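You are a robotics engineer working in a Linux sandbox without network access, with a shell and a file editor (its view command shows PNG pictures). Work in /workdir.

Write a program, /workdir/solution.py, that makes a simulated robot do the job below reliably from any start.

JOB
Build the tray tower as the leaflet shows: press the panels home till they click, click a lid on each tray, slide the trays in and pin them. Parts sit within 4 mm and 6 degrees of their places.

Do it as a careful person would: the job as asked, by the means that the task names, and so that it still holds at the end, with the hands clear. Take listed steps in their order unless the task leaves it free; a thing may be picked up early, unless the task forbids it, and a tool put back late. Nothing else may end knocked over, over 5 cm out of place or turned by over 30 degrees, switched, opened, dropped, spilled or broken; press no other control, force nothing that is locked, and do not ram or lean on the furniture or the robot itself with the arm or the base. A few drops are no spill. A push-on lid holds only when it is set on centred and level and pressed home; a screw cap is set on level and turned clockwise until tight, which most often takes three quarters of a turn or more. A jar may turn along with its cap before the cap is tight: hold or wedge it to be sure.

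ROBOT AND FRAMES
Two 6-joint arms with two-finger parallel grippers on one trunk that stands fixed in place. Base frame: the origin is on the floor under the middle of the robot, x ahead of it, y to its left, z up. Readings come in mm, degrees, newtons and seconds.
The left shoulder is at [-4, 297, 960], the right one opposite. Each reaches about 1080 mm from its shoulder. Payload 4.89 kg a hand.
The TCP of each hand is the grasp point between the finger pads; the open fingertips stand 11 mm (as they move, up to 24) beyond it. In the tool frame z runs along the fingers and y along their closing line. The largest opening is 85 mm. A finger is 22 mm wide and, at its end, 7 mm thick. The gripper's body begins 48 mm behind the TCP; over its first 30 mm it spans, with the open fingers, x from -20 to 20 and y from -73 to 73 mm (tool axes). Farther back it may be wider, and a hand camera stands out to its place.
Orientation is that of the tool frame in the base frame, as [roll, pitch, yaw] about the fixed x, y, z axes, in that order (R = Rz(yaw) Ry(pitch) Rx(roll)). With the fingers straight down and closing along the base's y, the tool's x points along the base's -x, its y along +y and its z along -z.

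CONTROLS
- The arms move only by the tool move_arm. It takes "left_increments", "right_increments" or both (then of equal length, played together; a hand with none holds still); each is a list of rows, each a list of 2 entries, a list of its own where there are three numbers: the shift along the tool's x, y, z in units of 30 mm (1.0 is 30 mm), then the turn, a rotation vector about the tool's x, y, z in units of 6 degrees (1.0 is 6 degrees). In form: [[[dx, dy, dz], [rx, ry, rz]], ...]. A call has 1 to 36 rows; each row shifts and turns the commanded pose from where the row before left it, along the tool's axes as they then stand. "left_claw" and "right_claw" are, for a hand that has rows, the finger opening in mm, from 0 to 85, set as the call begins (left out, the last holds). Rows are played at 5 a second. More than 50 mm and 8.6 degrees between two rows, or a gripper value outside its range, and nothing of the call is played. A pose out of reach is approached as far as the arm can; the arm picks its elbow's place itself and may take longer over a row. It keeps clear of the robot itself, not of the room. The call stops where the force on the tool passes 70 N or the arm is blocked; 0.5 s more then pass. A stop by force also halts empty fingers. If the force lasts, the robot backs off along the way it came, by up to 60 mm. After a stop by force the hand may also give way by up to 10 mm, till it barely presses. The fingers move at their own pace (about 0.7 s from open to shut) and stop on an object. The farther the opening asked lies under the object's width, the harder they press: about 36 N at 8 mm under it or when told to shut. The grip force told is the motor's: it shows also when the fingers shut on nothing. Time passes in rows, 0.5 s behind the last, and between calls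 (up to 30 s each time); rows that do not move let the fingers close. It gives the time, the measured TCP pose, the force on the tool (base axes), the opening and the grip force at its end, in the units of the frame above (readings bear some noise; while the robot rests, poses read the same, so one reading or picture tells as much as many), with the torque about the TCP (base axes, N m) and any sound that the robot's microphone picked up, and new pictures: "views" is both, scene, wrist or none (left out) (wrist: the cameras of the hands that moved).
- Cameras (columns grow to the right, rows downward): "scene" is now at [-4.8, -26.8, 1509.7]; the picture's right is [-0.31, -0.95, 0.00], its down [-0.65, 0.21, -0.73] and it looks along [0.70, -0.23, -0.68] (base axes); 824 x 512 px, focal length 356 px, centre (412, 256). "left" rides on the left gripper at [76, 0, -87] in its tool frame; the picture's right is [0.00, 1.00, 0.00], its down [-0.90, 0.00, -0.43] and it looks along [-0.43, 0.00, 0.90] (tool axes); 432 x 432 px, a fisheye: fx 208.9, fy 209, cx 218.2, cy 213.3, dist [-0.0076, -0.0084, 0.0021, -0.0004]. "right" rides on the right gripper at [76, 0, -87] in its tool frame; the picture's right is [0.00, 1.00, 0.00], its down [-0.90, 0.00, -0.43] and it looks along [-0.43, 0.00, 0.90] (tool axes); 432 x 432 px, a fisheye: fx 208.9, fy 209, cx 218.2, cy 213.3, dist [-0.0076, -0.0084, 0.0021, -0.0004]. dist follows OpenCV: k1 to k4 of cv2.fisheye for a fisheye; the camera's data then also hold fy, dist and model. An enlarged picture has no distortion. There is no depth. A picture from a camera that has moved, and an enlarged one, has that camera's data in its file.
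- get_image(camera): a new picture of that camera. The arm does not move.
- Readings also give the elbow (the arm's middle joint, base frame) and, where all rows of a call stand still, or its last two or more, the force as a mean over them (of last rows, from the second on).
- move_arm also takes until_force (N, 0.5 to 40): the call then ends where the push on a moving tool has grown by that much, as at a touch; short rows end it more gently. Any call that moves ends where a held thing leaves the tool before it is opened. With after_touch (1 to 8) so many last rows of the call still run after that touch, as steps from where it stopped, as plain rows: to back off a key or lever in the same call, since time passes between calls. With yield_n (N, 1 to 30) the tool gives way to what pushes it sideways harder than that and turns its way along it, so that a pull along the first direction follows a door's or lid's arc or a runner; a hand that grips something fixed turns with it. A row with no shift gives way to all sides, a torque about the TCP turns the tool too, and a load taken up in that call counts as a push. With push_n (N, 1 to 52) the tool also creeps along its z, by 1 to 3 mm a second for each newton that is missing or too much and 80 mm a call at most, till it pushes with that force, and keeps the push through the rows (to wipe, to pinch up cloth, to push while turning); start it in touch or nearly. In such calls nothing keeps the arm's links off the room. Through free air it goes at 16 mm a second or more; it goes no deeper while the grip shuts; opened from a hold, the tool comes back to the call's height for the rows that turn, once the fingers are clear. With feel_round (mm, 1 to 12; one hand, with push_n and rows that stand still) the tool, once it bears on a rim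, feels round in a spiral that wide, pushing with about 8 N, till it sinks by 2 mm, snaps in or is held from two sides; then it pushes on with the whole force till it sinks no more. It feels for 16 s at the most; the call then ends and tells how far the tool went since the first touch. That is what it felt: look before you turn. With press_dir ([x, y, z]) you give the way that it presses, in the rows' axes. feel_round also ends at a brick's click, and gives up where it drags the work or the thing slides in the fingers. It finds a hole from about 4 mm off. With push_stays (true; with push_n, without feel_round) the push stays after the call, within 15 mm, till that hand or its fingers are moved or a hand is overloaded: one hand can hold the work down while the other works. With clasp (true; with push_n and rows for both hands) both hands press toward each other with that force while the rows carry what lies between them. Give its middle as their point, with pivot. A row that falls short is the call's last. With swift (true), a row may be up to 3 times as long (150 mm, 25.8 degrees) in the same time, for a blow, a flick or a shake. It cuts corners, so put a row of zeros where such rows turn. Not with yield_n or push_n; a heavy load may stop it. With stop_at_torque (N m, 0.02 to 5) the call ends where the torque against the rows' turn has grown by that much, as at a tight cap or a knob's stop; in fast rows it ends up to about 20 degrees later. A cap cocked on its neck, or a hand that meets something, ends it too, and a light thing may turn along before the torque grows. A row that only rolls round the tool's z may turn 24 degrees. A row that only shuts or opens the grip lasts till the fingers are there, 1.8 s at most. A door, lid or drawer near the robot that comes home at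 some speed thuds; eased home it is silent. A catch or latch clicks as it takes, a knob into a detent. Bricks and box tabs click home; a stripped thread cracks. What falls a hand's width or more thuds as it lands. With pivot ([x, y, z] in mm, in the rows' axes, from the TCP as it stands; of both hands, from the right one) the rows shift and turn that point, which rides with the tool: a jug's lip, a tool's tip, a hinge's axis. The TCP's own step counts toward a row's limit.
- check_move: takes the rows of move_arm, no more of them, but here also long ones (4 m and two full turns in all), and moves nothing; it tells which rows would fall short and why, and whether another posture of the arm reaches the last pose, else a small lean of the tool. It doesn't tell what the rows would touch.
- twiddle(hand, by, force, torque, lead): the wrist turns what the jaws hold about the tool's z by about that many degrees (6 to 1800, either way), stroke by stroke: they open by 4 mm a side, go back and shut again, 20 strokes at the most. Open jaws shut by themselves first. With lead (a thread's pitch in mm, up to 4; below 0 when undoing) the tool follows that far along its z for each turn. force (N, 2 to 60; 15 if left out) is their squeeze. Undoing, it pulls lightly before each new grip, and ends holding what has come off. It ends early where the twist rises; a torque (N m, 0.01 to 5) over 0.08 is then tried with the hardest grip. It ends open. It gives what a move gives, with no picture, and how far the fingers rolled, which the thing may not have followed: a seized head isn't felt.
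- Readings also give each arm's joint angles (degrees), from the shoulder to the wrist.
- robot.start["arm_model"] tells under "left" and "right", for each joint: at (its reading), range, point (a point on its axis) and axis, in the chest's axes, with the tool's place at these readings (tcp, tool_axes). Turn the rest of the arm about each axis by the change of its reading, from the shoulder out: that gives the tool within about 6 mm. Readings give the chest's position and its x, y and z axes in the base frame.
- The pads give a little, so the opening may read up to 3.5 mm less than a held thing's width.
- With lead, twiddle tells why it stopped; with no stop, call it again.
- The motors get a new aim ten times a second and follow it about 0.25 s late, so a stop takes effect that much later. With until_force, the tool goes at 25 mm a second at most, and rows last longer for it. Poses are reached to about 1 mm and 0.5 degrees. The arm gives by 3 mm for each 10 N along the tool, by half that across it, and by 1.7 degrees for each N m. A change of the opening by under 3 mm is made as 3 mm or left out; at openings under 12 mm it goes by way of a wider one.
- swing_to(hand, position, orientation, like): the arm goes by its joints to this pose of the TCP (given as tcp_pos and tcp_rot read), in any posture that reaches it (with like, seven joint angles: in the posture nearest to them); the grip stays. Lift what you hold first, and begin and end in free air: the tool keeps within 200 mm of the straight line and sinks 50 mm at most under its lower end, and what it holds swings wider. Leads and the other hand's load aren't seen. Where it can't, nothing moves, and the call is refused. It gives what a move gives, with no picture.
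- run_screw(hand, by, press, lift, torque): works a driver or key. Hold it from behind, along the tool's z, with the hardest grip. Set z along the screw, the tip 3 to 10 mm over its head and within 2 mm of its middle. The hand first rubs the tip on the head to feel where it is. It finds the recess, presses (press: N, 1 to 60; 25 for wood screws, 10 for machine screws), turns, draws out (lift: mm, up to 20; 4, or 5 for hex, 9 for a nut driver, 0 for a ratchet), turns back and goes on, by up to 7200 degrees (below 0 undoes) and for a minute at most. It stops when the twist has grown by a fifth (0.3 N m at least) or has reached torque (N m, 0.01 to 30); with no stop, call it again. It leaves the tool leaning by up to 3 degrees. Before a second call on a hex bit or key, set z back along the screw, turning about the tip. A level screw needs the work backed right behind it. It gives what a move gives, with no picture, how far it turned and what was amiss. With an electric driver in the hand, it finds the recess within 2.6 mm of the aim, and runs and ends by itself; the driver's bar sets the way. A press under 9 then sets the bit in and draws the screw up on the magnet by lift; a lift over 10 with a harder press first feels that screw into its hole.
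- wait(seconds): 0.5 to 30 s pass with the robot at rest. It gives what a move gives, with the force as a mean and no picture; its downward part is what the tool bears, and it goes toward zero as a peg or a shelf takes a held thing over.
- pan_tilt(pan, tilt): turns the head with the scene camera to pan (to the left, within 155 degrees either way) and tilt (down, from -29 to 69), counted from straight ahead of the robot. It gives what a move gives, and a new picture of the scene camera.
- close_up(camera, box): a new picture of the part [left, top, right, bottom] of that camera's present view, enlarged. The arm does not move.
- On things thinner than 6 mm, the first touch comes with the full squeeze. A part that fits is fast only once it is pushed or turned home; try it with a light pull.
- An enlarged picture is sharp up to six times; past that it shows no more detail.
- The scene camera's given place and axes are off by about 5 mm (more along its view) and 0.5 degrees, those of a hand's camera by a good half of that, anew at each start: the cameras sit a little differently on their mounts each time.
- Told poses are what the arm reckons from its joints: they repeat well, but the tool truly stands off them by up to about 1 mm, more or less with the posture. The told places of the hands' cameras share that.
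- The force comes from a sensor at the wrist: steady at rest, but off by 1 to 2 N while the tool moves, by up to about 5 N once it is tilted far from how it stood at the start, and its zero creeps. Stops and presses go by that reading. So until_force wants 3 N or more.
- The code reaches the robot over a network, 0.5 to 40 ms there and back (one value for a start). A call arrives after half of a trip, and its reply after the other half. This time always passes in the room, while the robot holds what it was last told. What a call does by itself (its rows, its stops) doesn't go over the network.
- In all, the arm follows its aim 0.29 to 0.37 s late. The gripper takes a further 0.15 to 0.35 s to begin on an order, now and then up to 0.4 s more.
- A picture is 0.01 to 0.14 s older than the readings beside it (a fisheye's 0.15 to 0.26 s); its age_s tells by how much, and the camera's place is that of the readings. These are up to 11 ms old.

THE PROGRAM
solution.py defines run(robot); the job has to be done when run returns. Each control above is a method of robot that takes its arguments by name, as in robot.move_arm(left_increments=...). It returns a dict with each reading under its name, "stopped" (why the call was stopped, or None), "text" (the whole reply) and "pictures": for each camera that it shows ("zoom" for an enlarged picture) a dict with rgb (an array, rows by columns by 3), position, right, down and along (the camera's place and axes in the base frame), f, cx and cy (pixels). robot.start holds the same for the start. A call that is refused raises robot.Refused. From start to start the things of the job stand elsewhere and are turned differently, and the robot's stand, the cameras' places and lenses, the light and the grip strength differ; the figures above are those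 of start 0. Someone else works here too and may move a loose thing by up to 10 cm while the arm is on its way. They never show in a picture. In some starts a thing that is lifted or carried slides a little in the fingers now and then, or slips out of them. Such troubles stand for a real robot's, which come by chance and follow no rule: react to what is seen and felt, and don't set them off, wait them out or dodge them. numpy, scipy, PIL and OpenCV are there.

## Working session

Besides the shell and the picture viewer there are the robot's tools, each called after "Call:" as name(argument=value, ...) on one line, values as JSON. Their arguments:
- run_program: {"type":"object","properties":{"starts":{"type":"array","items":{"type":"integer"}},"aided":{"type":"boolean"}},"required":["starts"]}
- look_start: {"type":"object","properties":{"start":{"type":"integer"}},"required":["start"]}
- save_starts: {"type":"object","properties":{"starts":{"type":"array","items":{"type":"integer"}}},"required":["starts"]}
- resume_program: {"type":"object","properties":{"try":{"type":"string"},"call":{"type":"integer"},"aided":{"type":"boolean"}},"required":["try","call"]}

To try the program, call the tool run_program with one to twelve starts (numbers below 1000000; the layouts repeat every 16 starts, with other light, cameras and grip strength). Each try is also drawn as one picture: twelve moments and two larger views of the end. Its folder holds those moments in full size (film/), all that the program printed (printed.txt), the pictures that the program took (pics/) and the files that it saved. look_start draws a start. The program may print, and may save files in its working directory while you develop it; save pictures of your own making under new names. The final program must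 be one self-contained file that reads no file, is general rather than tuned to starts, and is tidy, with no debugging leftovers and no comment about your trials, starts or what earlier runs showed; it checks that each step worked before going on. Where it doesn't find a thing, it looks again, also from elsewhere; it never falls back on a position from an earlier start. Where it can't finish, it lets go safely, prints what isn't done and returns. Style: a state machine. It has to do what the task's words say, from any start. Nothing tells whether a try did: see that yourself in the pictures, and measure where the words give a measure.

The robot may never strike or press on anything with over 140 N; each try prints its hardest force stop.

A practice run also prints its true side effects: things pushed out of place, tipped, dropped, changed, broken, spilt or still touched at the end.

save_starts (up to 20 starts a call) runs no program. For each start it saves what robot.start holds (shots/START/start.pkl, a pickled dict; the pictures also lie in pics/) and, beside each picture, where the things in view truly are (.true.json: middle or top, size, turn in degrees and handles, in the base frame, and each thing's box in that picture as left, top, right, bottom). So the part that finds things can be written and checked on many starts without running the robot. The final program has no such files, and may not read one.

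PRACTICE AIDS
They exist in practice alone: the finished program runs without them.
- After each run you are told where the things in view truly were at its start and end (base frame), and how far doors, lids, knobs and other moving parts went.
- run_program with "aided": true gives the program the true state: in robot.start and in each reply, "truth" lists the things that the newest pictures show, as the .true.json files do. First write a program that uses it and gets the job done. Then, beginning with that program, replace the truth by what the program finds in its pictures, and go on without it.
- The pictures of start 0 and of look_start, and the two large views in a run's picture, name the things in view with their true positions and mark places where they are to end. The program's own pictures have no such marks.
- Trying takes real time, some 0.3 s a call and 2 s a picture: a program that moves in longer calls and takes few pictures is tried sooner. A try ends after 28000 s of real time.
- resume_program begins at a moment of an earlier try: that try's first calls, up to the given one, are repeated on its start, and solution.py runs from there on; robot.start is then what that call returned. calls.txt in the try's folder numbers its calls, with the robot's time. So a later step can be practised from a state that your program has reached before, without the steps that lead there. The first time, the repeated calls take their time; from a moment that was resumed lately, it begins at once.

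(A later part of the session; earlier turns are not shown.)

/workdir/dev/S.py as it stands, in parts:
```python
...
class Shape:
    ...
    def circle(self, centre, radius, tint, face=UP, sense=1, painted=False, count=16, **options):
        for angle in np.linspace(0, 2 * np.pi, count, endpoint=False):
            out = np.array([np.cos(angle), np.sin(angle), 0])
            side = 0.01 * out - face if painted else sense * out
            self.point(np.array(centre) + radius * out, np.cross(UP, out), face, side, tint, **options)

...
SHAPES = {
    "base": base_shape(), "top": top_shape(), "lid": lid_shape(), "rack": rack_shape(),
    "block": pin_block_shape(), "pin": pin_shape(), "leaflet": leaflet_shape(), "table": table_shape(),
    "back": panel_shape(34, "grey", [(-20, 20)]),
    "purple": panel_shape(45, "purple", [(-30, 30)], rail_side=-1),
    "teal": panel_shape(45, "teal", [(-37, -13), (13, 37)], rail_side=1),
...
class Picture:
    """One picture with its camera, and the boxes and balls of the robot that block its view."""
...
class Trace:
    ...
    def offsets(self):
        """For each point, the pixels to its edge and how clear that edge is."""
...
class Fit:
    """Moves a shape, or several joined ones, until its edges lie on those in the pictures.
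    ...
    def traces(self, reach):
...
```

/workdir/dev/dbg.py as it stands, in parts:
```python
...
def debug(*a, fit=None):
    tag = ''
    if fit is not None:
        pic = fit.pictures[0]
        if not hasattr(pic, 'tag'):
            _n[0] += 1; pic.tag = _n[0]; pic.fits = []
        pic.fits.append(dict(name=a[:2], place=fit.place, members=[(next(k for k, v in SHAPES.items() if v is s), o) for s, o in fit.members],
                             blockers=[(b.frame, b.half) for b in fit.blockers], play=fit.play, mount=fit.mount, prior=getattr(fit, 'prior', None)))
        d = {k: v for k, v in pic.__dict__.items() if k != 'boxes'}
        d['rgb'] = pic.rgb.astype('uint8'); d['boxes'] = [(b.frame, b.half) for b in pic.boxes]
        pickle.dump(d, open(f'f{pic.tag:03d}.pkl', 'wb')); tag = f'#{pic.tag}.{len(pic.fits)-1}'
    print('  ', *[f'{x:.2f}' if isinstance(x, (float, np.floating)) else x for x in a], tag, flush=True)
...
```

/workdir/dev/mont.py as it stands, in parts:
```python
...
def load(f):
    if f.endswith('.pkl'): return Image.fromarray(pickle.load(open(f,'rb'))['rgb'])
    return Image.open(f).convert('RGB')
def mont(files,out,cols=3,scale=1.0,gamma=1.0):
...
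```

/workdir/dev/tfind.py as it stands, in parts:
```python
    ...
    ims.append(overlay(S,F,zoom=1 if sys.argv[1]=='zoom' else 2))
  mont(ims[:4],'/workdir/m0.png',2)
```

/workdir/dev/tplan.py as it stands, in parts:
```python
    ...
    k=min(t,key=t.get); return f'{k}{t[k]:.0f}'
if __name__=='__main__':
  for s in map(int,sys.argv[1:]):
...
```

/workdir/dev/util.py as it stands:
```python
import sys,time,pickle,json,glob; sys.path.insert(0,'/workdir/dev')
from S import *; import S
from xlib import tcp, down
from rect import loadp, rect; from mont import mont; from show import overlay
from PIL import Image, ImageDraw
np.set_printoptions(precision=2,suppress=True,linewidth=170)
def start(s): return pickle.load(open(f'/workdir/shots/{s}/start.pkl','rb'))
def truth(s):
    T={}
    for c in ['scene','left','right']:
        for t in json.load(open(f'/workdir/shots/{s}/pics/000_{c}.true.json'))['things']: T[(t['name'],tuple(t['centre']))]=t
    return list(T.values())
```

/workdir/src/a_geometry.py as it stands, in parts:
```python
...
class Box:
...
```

Call:
run_program(starts=[34])

```text
start 34: the program ran to its end; ended at 557 s after 309 calls; force stops 12, the hardest at 99 N; side effects: tower tray yellow is still touched; picture: runs/013_start34/film.png
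truly, at the start (base frame, mm): tower base middle [773.0, -150.0, 749.0], turned -83.0 degrees; green drill tray middle [601.0, -421.0, 747.0], turned -89.0 degrees; yellow drill tray middle [574.0, -188.0, 747.0], turned 65.0 degrees; red drill tray middle [609.0, -510.0, 747.0], turned -91.0 degrees; blue drill tray middle [585.0, -344.0, 747.0], turned -84.0 degrees; locking pin middle [576.0, 125.0, 815.0], turned -109.0 degrees; teal tower side middle [764.0, 157.0, 822.0], turned -76.0 degrees; tower back middle [785.0, 77.0, 822.0], turned -76.0 degrees; purple tower side middle [805.0, -3.0, 822.0], turned -76.0 degrees; tower top middle [633.0, 22.0, 754.0], turned 93.0 degrees; tray lid middle [753.0, -429.0, 747.0], turned 8.0 degrees; tray lid middle [822.0, -302.0, 747.0], turned -106.0 degrees; tray lid middle [885.0, -514.0, 747.0], turned -180.0 degrees; tray lid middle [874.0, -405.0, 747.0], turned 108.0 degrees; pin block middle [576.0, 125.0, 762.0], turned -109.0 degrees; panel rack middle [785.0, 77.0, 749.0], turned -76.0 degrees
truly, at the end (base frame, mm): tower base middle [930.0, -102.0, 749.0], turned -84.0 degrees; green drill tray middle [927.0, -102.0, 769.0], turned -84.0 degrees; yellow drill tray middle [722.0, -134.0, 799.0], turned -68.0 degrees; red drill tray middle [609.0, -510.0, 747.0], turned -91.0 degrees; blue drill tray middle [585.0, -344.0, 747.0], turned -84.0 degrees; locking pin middle [576.0, 125.0, 815.0], turned -109.0 degrees; teal tower side middle [937.0, -73.0, 822.0], turned -84.0 degrees; tower back middle [989.0, -96.0, 822.0], turned -84.0 degrees; purple tower side middle [943.0, -129.0, 822.0], turned -84.0 degrees; tower top middle [945.0, -100.0, 904.0], turned -84.0 degrees; tray lid middle [733.0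, -129.0, 784.0], turned 112.0 degrees; tray lid middle [942.0, -100.0, 781.0], turned 96.0 degrees; tray lid middle [885.0, -514.0, 747.0], turned -180.0 degrees; tray lid middle [874.0, -405.0, 747.0], turned 108.0 degrees; panel rack middle [785.0, 77.0, 749.0], turned -76.0 degrees; pin block middle [576.0, 125.0, 762.0], turned -109.0 degrees
p); the commanded pose is now the measured one []
carry: the right hand was stopped on its way: stopped in row 11 (right hand): the force on the tool passed its limit at 70 N (the readings are from after the stop); the commanded pose is now the measured one
   -- RECOVER 546.40 
   -- SEARCH 546.40 
   locate rack [-0.26  0.21 -0.24  0.   -0.04 -0.06] 0.45 346 [0.73 0.27 0.16] #63.0
   find rack None 
   locate block [ 0.2   0.05 -0.07 -0.   -0.    0.06] 0.81 180 [0.88 0.72 1.03] #63.1
   locate lid 1 [-0.37  0.08 -0.62  0.   -0.01 -0.35] 1.00 96 [1.3  0.43 0.92] #63.2
   find lid 1 (array([ 873.61, -403.96]), np.float64(107.12539047165554)) 
   locate lid 4 [ 0.15  0.84 -0.62 -0.01 -0.   -0.37] 1.00 96 [0.72 1.82 0.8 ] #63.3
   find lid 4 (array([ 884.73, -513.2 ]), np.float64(-179.68863358208137)) 
   -- PLAN 549.20 
   -- CARRY 549.20 
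     * move_arm stopped in row 12 (right hand): the force on the tool passed its limit at 92 N (the readings are from after the stop); the commanded pose is now the measured one []
carry: the right hand was stopped on its way: stopped in row 12 (right hand): the force on the tool passed its limit at 92 N (the readings are from after the stop); the commanded pose is now the measured one
   -- FINISH 553.40 
     * move_arm stopped in row 4 (right hand): the force on the tool passed its limit at 91 N (the readings are from after the stop); the commanded pose is now the measured one []
finish: the right hand was stopped on its way: stopped in row 4 (right hand): the force on the tool passed its limit at 91 N (the readings are from after the stop); the commanded pose is now the measured one
   -- FINISH 554.70 
     * move_arm stopped in row 4 (right hand): the force on the tool passed its limit at 99 N (the readings are from after the stop); the commanded pose is now the measured one []
finish: the right hand was stopped on its way: stopped in row 4 (right hand): the force on the tool passed its limit at 99 N (the readings are from after the stop); the commanded pose is now the measured one
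   -- FINISH 556.00 
     * move_arm stopped in row 4 (right hand): the force on the tool passed its limit at 97 N (the readings are from after the stop); the commanded pose is now the measured one []
finish: the right hand was stopped on its way: stopped in row 4 (right hand): the force on the tool passed its limit at 97 N (the readings are from after the stop); the commanded pose is now the measured one
Not done: yellow, red, blue, pin
```

```bash
cd /workdir && cut -c1-170 runs/013_start34/printed.txt | sed 's/np.float64//; s/array//' | awk '/-- FINISH/{exit} {print}' | grep -v '^   find' | head -230
```

```text
   -- SURVEY 0.00 
   table 1.26 1.00 
   table 1.50 1.00 
   -- SEARCH 13.30 
   cal 0 15 1.00 348 #1.0
   cal 0 42 1.00 387 #2.0
   cal 80 28 1.00 403 #3.0
   cal -80 28 1.00 403 #4.0
   cal 40 20 1.00 403 #5.0
   calibrated right [-1.13  2.1  -0.22  0.12 -0.07 -0.21  0.22  1.91 -0.58  0.15] 0.96 
   locate rack [ 9.09 -0.51 -0.09 -0.01 -0.   -0.78] 0.80 856 [0.14 0.16 0.1 ] #6.0
   locate block [-1.4   4.86 -0.29  0.    0.   -0.76] 0.92 178 [0.45 0.32 0.69] #6.1
   locate leaflet [ -1.99 -11.71   2.33  -0.01  -0.01  -0.45] 1.00 84 [0.78 0.65 0.21] #6.2
   locate base [ 0.31  0.55 -0.78  0.02  0.01 -0.01] 1.00 442 [0.25 0.18 0.16] #6.3
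   locate top [-7.22  0.64  0.54  0.   -0.   -0.75] 1.00 206 [0.14 0.19 0.28] #6.4
   locate table [-11.74  -6.11  -0.04  -0.    -0.    -0.72] 0.98 101 [1.78 1.69 0.11] #6.5
   locate green [11.15 -6.87 -0.56 -0.    0.   -0.3 ] 0.74 136 [0.46 0.68 0.33] #7.0
   locate yellow [-8.45 -0.46 -1.03  0.    0.   -0.54] 0.67 135 [0.92 0.55 0.49] #7.1
   locate red [13.15 -6.82 -0.42  0.    0.   -0.68] 0.60 134 [0.79 0.51 0.48] #7.2
   locate blue [ 9.32 -5.75  0.48  0.   -0.   -0.44] 0.86 137 [0.23 0.38 0.31] #7.3
   locate base [-0.69 -1.03  1.15 -0.02 -0.   -0.01] 0.80 442 [0.37 0.67 0.25] #7.4
   locate lid 2 [ 5.61 12.96 -0.81 -0.   -0.01 -0.76] 1.00 96 [1.   0.62 0.86] #7.5
   locate lid 3 [-12.58  -1.42  -0.76   0.01   0.    -0.93] 1.00 96 [0.58 1.33 0.74] #7.6
   locate lid 4 [ 4.01 16.13 -0.33 -0.01 -0.   -0.54] 1.00 65 [2.01 0.95 1.49] #7.7
   locate table [-12.37  -5.76   0.02  -0.     0.02  -0.66] 0.81 156 [0.67 1.4  0.12] #7.8
   locate green [0.21 2.17 0.34 0.   0.   0.23] 0.93 92 [0.49 0.59 0.43] #8.0
   locate red [-0.13  1.4  -0.1   0.    0.   -0.1 ] 0.91 121 [0.74 0.62 0.4 ] #8.1
   locate lid 1 [-13.58   6.8   -0.45   0.    -0.    -0.65] 1.00 96 [0.49 0.41 0.54] #8.2
   locate lid 2 [-0.31  0.22  0.09 -0.    0.01 -0.01] 1.00 96 [0.21 0.46 0.48] #8.3
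   locate lid 3 [ 0.07 -1.16 -0.7   0.    0.    0.12] 1.00 96 [0.21 0.34 0.45] #8.4
   locate lid 4 [-2.26  0.49 -0.89 -0.   -0.01 -0.14] 1.00 96 [0.57 0.85 0.63] #8.5
   locate table [-0.04 -6.76 -0.01  0.   -0.   -0.56] 0.99 97 [26.    1.55  0.14] #8.6
   -- PLAN 55.80 
   move back base right (10, 6, 24, 1.0) 23.02 75.48 
   -- PICK 55.80 
   locate rack [-0.45 -0.11 -0.18  0.04 -0.05 -0.03] 0.92 587 [0.07 0.06 0.04] #9.0
   grip 5.90 [0.  0.2 0.2] 
   lift 5.90 [ 0.2 -0.3 -1. ] 
   -- CARRY 71.40 
   load back [-0.36  0.25  0.21  0.16  0.22  0.06] 0.98 124 [0.53 0.18 1.09 0.1  0.26 0.33] #10.0
   locate base [ 0.22  0.19 -0.49  0.   -0.04  0.06] 1.00 360 [0.07 0.08 0.07] #10.1
   load back [-0.66 -0.07  0.64 -0.03  0.05  0.  ] 0.98 124 [0.72 0.18 1.57 0.1  0.34 0.33] #11.0
   locate base [ 0.07  0.48 -0.09  0.   -0.    0.01] 1.00 359 [0.07 0.08 0.06] #11.1
   -- PRESS 78.20 
   press [-0.1  -0.17  9.47] [0.4 0.1 0. ] 5.90 0 
   press [-0.17  0.14  5.07] [0.7 0.5 0.3] 5.90 0 
   press [-0.16  0.24  1.77] [0.5 0.1 0.2] 5.90 0 
   press [-0.25  0.35  1.17] [ 0.2 -0.4  4.2] 5.90 0 
     * move_arm None ['heard: snap']
   press [ 0.52 -0.35  0.06] [-1.  -0.3  7.7] 5.90 1 
   -- RELEASE 86.30 
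   -- CHECK 90.60 
   locate base [ 0.55 -0.51  0.38 -0.01 -0.03 -0.03] 0.92 498 [0.05 0.06 0.05] #12.0
   -- PLAN 90.60 
   move purple base right (0, 6, 24, 0.0) 32.93 66.19 
   -- PICK 90.60 
   locate rack [ 0.01  0.51  0.06 -0.01  0.08  0.08] 0.72 701 [0.11 0.07 0.05] #13.0
   grip 5.90 [-0.6  0.   0.7] 
   lift 5.90 [-0.4  0.2 -0.6] 
   -- CARRY 103.10 
   load purple [-2.59  0.23 -0.57  0.02  1.29 -0.06] 0.54 162 [1.01 0.15 1.28 0.07 0.5  0.23] #14.0
   locate base [-0.    0.11 -0.07 -0.03  0.15 -0.08] 1.00 315 [0.07 0.07 0.07] #14.1
   load purple [ 2.05 -0.08  0.47 -0.03 -0.9  -0.03] 0.56 164 [0.68 0.14 0.43 0.07 0.35 0.23] #15.0
   locate base [ 0.26  0.1   0.52  0.01 -0.03 -0.  ] 1.00 270 [0.07 0.08 0.07] #15.1
   -- PRESS 108.50 
   press [-0.39 -0.2   9.88] [-0.1  0.4 -0.3] 5.90 0 
   press [-0.26 -0.01  5.38] [0.1 0.8 0.3] 5.90 0 
   press [-0.33  0.21  1.88] [0.4 0.3 0.5] 5.90 0 
   press [-0.14  0.18  1.28] [ 0.  -0.1  3.5] 5.90 0 
   press [-0.22  0.29  1.08] [-0.8 -0.1  8.7] 5.90 0 
     * move_arm None ['heard: snap']
   press [-0.56 -0.16 -0.12] [-2.  -0.7 13.4] 5.90 1 
   -- RELEASE 122.20 
   -- CHECK 126.60 
   locate base [-0.67 -0.57 -0.04 -0.07 -0.04 -0.05] 0.85 508 [0.06 0.07 0.05] #16.0
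   -- PLAN 126.60 
   move teal base right (10, 6, 24, 1.0) 18.33 64.08 
   -- PICK 126.60 
   locate rack [-0.31 -0.2   0.85 -0.02  0.03  0.03] 0.81 514 [0.07 0.06 0.04] #17.0
   grip 5.90 [-0.2  0.   0.8] 
   lift 5.90 [ 0.3  0.4 -0.8] 
   -- CARRY 142.20 
   load teal [-0.77 -0.01  2.44  0.12 -0.81  0.25] 0.81 169 [0.25 0.12 0.47 0.08 0.18 0.19] #18.0
   locate base [ 0.41 -0.02 -0.24  0.01 -0.04 -0.03] 0.89 393 [0.08 0.13 0.08] #18.1
   load teal [ 0.52  0.   -0.47 -0.09  0.02  0.03] 0.74 169 [0.3  0.14 0.53 0.08 0.27 0.21] #19.0
   locate base [-0.4  -0.25  0.2   0.07  0.02  0.16] 0.95 376 [0.08 0.07 0.08] #19.1
   -- PRESS 146.90 
   press [0.31 0.33 9.89] [ 0.8 -1.5  0. ] 5.90 0 
   press [-0.44  0.73  5.4 ] [-0.9 -0.5  1. ] 5.90 0 
   press [0.08 0.89 2.19] [-0.7 -0.9  2. ] 5.90 0 
   press [0.21 1.08 0.19] [-0.3 -1.   3.3] 5.90 0 
   press [ 0.32  1.17 -0.01] [-1.6 -1.4  8.1] 5.90 0 
     * move_arm None ['heard: snap']
   press [ 0.03  1.78 -0.9 ] [-2.8 -1.4 12. ] 5.90 1 
   -- RELEASE 160.40 
   -- CHECK 164.80 
   locate base [-0.56 -0.55 -0.09 -0.05  0.06  0.  ] 0.86 600 [0.07 0.07 0.05] #20.0
   -- PLAN 164.80 
   move top base right (0, 14, 32, 0.0) 27.23 24.30 
   -- PICK 164.80 
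   locate top [-0.23  0.21 -0.48 -0.04  0.    0.04] 1.00 206 [0.03 0.05 0.07] #21.0
   grip 14.00 [-0.4  0.   0. ] 
   lift 14.00 [-0.3  0.2 -1.3] 
   -- CARRY 187.90 
   load top [ 0.28  0.3  -0.26 -0.1  -0.22 -0.02] 0.87 160 [0.1  0.22 0.13 0.32 0.19 0.13] #22.0
   locate base [-0.22  0.44 -0.2   0.03 -0.11  0.19] 0.99 314 [0.11 0.09 0.13] #22.1
   load top [ 0.02 -0.03 -0.32  0.03  0.    0.08] 0.92 161 [0.09 0.22 0.13 0.32 0.19 0.12] #23.0
   locate base [-0.01 -0.04  0.06 -0.02  0.01 -0.03] 0.96 295 [0.11 0.08 0.13] #23.1
   -- PRESS 199.20 
   press [-0.08  0.84  7.12] [-0.9  0.6  0.2] 14.00 0 
   press [0.01 0.42 2.22] [-1.   0.1  2.3] 14.00 0 
   press [-0.05  0.55  2.02] [-1.9 -0.4  6.8] 14.00 0 
   press [-0.07  0.45  1.92] [-2.7 -1.  12.6] 14.00 0 
   press [0.1  0.5  1.92] [-3.7 -0.8 18.4] 14.00 0 
   press [0.08 0.4  1.82] [-4.8 -1.3 24.1] 14.00 0 
     * move_arm None ['heard: snap']
   press [0.15 0.09 0.92] [-5.8 -1.9 27.7] 14.00 1 
   -- RELEASE 213.70 
   -- CHECK 218.30 
   locate base [ 0.01  0.15  0.52  0.09  0.11 -0.15] 0.96 489 [0.1  0.07 0.08] #24.0
   -- PLAN 218.30 
   move green None right (10, 33, 48, 3.0) 9.49 25.13 
   -- PICK 218.30 
   locate green [ 1.1  -1.26 -0.1   0.02  0.02 -0.19] 0.98 135 [0.11 0.08 0.1 ] #25.0
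   grip 33.20 [-0.8  0.5  1. ] 
   lift 33.20 [-0.9 -0.4 -0.4] 
   -- CARRY 265.10 
   load green [ 0.15  0.16  0.74 -0.25  0.44 -0.3 ] 0.94 79 [0.3  0.21 0.46 0.24 0.43 0.18] #26.0
   -- LAY 268.30 
   lay [-0.34 -0.34 -0.31] [-0.9 -0.6  2.1] 
   -- RELEASE 276.00 
   -- CHECK 280.30 
   locate green [-0.63 -0.17 -0.38  0.02  0.01 -0.33] 0.98 135 [0.09 0.07 0.1 ] #27.0
   -- PLAN 280.30 
   move lid 3 green right (0, 12, 28, 0.0) 18.66 22.00 
   -- PICK 280.30 
   locate lid 3 [-0.24  0.88  0.24 -0.05  0.    0.1 ] 1.00 76 [0.04 0.07 0.11] #28.0
   grip 11.90 [0.1 0.  0.5] 
   lift 11.90 [-0.4 -0.4 -0.4] 
   -- CARRY 306.10 
   load lid 3 [ 0.8   0.37  0.22 -0.08 -0.3   0.04] 0.95 60 [0.13 0.21 0.19 0.37 0.29 0.16] #29.0
   locate green [-1.67  0.17  0.48 -0.02 -0.01  0.23] 0.93 64 [0.28 0.07 0.27] #29.1
   load lid 3 [ 0.05 -0.18 -0.22  0.06  0.12 -0.  ] 1.00 60 [0.11 0.21 0.17 0.37 0.21 0.16] #30.0
   locate green [ 0.72 -0.01 -0.04  0.    0.   -0.1 ] 0.98 51 [0.42 0.07 0.4 ] #30.1
   -- PRESS 318.50 
   press [ 0.44 -0.03  2.98] [-0.1 -0.2  0.2] 11.90 0 
   press [0.14 0.27 1.68] [-0.9 -0.3  3.7] 11.90 0 
   press [-0.16  0.77  1.58] [-2.7 -0.9 11.7] 11.90 0 
   press [-0.2   0.83  1.48] [-2.5 -3.  18.1] 11.90 0 
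   press [-0.3   0.88  1.38] [-4.2 -3.4 22.8] 11.90 0 
     * move_arm None ['heard: snap']
   press [-0.    0.43  0.28] [-6.4 -4.  28.4] 11.90 1 
   -- RELEASE 331.30 
   -- CHECK 335.90 
   locate green [-0.15  0.51  0.25  0.02 -0.   -0.07] 0.98 108 [0.06 0.07 0.08] #31.0
   -- PLAN 335.90 
   move green base right (25, 26, 40, 3.5) 7.60 10.69 
   -- PICK 335.90 
   locate green [-0.12 -0.59  0.29 -0.02  0.01 -0.02] 0.77 121 [0.04 0.19 0.04] #32.0
   grip 25.90 [-0.2  1.1  0.8] 
   lift 25.90 [-0.3  0.6 -0.6] 
   -- CARRY 352.40 
   load green [-0.09  0.31 -0.2  -0.05 -0.09  0.05] 0.93 29 [0.51 0.18 1.09 0.35 0.28 0.35] #33.0
   locate base [ 0.85 -2.05  1.72 -0.04 -0.07  0.4 ] 0.84 89 [0.19 0.62 0.29] #33.1
   load green [-0.1  -0.39  0.55  0.   -0.13  0.03] 0.97 29 [0.5  0.18 1.06 0.35 0.28 0.36] #34.0
   locate base [ 0.57 -1.51 -0.94 -0.01  0.    0.3 ] 0.69 55 [0.21 2.   0.42] #34.1
   -- SLIDE 356.50 
   slide [  0.32 -68.29   1.82] [-0.41 -0.86 -0.2 ] None 
   locate base [ 0.31 -0.24 -0.05  0.   -0.   -0.59] 0.67 61 [0.16 0.61 0.3 ] #35.0
   slide [-0.2   2.07  1.17] [-0.11 -0.99  0.  ] None 
   -- RELEASE 364.20 
   -- CHECK 368.40 
   locate base [-0.7   1.95 -1.37  0.03  0.01 -0.1 ] 0.63 269 [0.1  0.23 0.14] #36.0
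   tray [-0.14 -0.96  0.44  0.01  0.05  0.7 ] 0.78 50 [0.72 0.77 0.54 0.1  0.44 0.57] #36.1
   -- PLAN 368.40 
   move lid 2 yellow right (20, 12, 28, 2.0) 30.06 24.66 
   -- PICK 368.40 
   locate lid 2 [ 0.4  -0.02  0.29 -0.05 -0.    0.01] 1.00 96 [0.03 0.08 0.07] #37.0
   grip 11.90 [-1.  -0.3  0.7] 
   lift 11.90 [-0.9  0.  -0.8] 
   -- CARRY 387.40 
   load lid 2 [-0.08 -0.25 -0.    0.01 -0.11 -0.06] 0.98 64 [0.09 0.21 0.17 0.32 0.19 0.16] #38.0
   locate yellow [ 1.67  1.07  1.13  0.   -0.   -2.32] 0.96 76 [0.15 0.1  0.15] #38.1
   load lid 2 [-0.17  0.31  0.02 -0.05  0.03  0.04] 1.00 64 [0.07 0.19 0.15 0.3  0.16 0.14] #39.0
   locate yellow [ 0.12  0.23 -0.   -0.   -0.   -0.33] 0.85 57 [0.44 0.11 0.38] #39.1
   -- PRESS 399.70 
   press [ 0.06 -0.37  2.65] [0.  0.  0.7] 11.90 0 
   press [ 0.33 -0.82  1.65] [-0.8 -0.2  6.5] 11.90 0 
   press [ 0.5  -0.9   1.46] [-3.5 -0.3 14.6] 11.90 0 
     * move_arm None ['heard: snap']
   press [ 0.26 -0.98  0.66] [-4.6 -1.  21. ] 11.90 1 
   -- RELEASE 410.10 
   -- CHECK 414.50 
   locate yellow [ 0.45 -1.1   0.2   0.04 -0.    0.12] 0.98 138 [0.05 0.09 0.05] #40.0
   -- PLAN 414.50 
   move yellow base right (15, 26, 40, 2.5) 24.57 18.73 
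   -- PICK 414.50 
   locate yellow [ 0.03  0.31 -0.08  0.02 -0.   -0.08] 0.95 121 [0.04 0.15 0.05] #41.0
   grip 25.90 [ 0.3 -0.1  0.9] 
   lift 25.90 [-0.4 -0.3 -1.1] 
   -- CARRY 425.90 
   load yellow [-0.62 -0.    1.8  -0.03 -1.02  0.02] 1.00 26 [1.97 0.7  4.62 0.34 1.36 0.35] #42.0
   locate base [-0.02  3.27 -0.53 -0.04 -0.01  3.21] 1.00 9 [6.   1.45 0.47] #42.1
carry: the base is not where it was
   -- RECOVER 432.40 
   -- SEARCH 432.40 
   locate rack [ 0.59  0.33  0.67  0.02 -0.03 -0.17] 0.51 360 [0.49 0.49 0.19] #43.0
   locate block [-0.28 -1.25  0.19 -0.01 -0.    0.12] 0.74 134 [0.79 1.36 1.18] #43.1
   locate lid 1 [-0.72 -1.64 -0.17  0.   -0.01  0.03] 1.00 96 [1.11 0.74 0.82] #43.2
   locate lid 4 [-1.54 -0.46  0.26 -0.    0.    0.09] 1.00 96 [1.08 1.41 0.85] #43.3
   locate table [-9.62 -4.12  0.71  0.03 -0.04 -0.7 ] 0.99 166 [1.6  1.31 0.14] #43.4
   -- PLAN 434.80 
   -- CARRY 434.80 
   load yellow [ 1.33  0.02  1.81 -0.01 -4.85  0.02] 0.82 11 [2.99 0.57 4.39 0.39 6.38 0.38] #44.0
   locate base [-0.   2.6  0.   0.   0.   0. ] 0.00 1 [inf inf inf] #44.1
carry: the base is not where it was
   -- RECOVER 441.60 
   -- SEARCH 441.60 
   locate rack [-0.18 -0.38 -0.47 -0.02  0.01  0.07] 0.50 360 [0.41 0.32 0.16] #45.0
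   locate block [ 0.49 -1.04  0.61 -0.01 -0.01  0.4 ] 0.56 108 [1.06 1.22 1.31] #45.1
   locate lid 1 [-0.38  0.5  -0.06 -0.   -0.   -0.15] 1.00 96 [1.12 0.51 0.78] #45.2
   locate lid 4 [-0.18  1.96 -0.73 -0.01 -0.01 -0.02] 1.00 96 [0.85 1.57 0.78] #45.3
   locate table [ 0.02 -3.68  0.47  0.01 -0.01 -0.83] 0.99 111 [26.    1.96  0.21] #45.4
   locate rack [ 0.15 -3.63 -0.65 -0.01 -0.02 -0.13] 0.40 260 [0.91 0.91 0.28] #46.0
   locate block [ 2.08 -0.85  0.4   0.01 -0.04 -0.03] 0.75 176 [0.48 1.63 1.32] #46.1
   locate red [-0.92 -6.52  0.24 -0.   -0.    0.37] 0.77 94 [1.21 0.73 0.67] #46.2
   locate blue [ 0.32 -2.45 -0.89  0.    0.   -0.08] 0.88 137 [0.44 0.31 0.3 ] #46.3
   locate lid 1 [ 3.58  4.33 -0.06  0.01  0.    0.23] 1.00 96 [1.2  1.2  0.98] #46.4
   locate table [-14.6   -1.6   -0.15  -0.01   0.09  -0.74] 0.87 212 [0.72 1.11 0.08] #46.5
   locate red [ 1.25  4.3  -0.62  0.    0.   -0.72] 0.71 135 [0.79 0.4  0.45] #47.0
```

```bash
cd /workdir && cat > dev/v.py <<'E'
"""v.py RUN n n n : overlays of the fits saved by dbg.py"""
from util import *
def mkbox(f,h): return Box(*[(-x,x) for x in h],f)
def loadf(run,n):
    d=pickle.load(open(glob.glob(f'/workdir/runs/{run}*/f{n:03d}.pkl')[0],'rb')); p=Picture.__new__(Picture); p.__dict__.update(d)
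    p.rgb=p.rgb.astype('float32'); p.boxes=[mkbox(*b) for b in d['boxes']]; return p
def asfit(p,k):
    g=p.fits[k]; f=Fit.__new__(Fit); f.members=[(SHAPES[n],o) for n,o in g['members']]; f.place=g['place']; f.pictures=[p]
    f.blockers=[mkbox(*b) for b in g['blockers']]; f.mount=g['mount']; f.play=g['play']; f.prior=g['prior']; return f
def refit(p,k,play=None,prior=None,**o):
    f=asfit(p,k); P=f.prior if prior is None else prior
    return Fit(f.members,P,[p],f.play if play is None else play,f.blockers,frame=P@f.mount,**o)
def draw(fits,zoom=1.5,gamma=.7,label=''):
    pic=fits[0].pictures[0]; im=(255*(pic.rgb/255)**gamma).astype('uint8'); im=cv2.resize(im,None,fx=zoom,fy=zoom,interpolation=cv2.INTER_CUBIC)
    for f in fits:
        for t in f.traces(2):
            o,c=t.offsets()
            for p,a,b,ol in zip(t.pixels,o,c,t.outline):
                col=((0,255,0) if ol else (0,200,255)) if abs(a)<1.2 and b>.5 else (255,0,0); q=(p+.5)*zoom-.5
                cv2.circle(im,(int(q[0]*16),int(q[1]*16)),18,col,-1,cv2.LINE_AA,4)
    cv2.putText(im,label,(4,16),0,.55,(255,255,0),1); return Image.fromarray(im)
if __name__=='__main__':
    ims=[]; run=sys.argv[1]
    for a in sys.argv[2:]:
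        if '_' in a: run=a; continue
        p=loadf(run,int(a)); ims.append(draw([asfit(p,k) for k in range(len(p.fits))],1.25,label=run+' '+a))
    mont(ims,'/workdir/m0.png',3 if len(ims)!=4 else 2)
E
cd dev; python3 v.py 013 33 34 36 42 43 14; cd ..; grep -n 'find base\|stopped' runs/013_start34/printed.txt | cut -c1-150 | head
```

```text
11:   find base (array([ 773.11, -139.25]), np.float64(-82.7806509533041)) 
229:   find base None 
230:   find base (array([ 829.71, -118.84]), np.float64(-68.73187603609095)) 
245:   find base None 
246:   find base None 
256:   find base None 
263:   find base None 
268:   find base None 
273:   find base (array([ 891.22, -135.15]), np.float64(-60.747402960336295)) 
285:   find base None 
```

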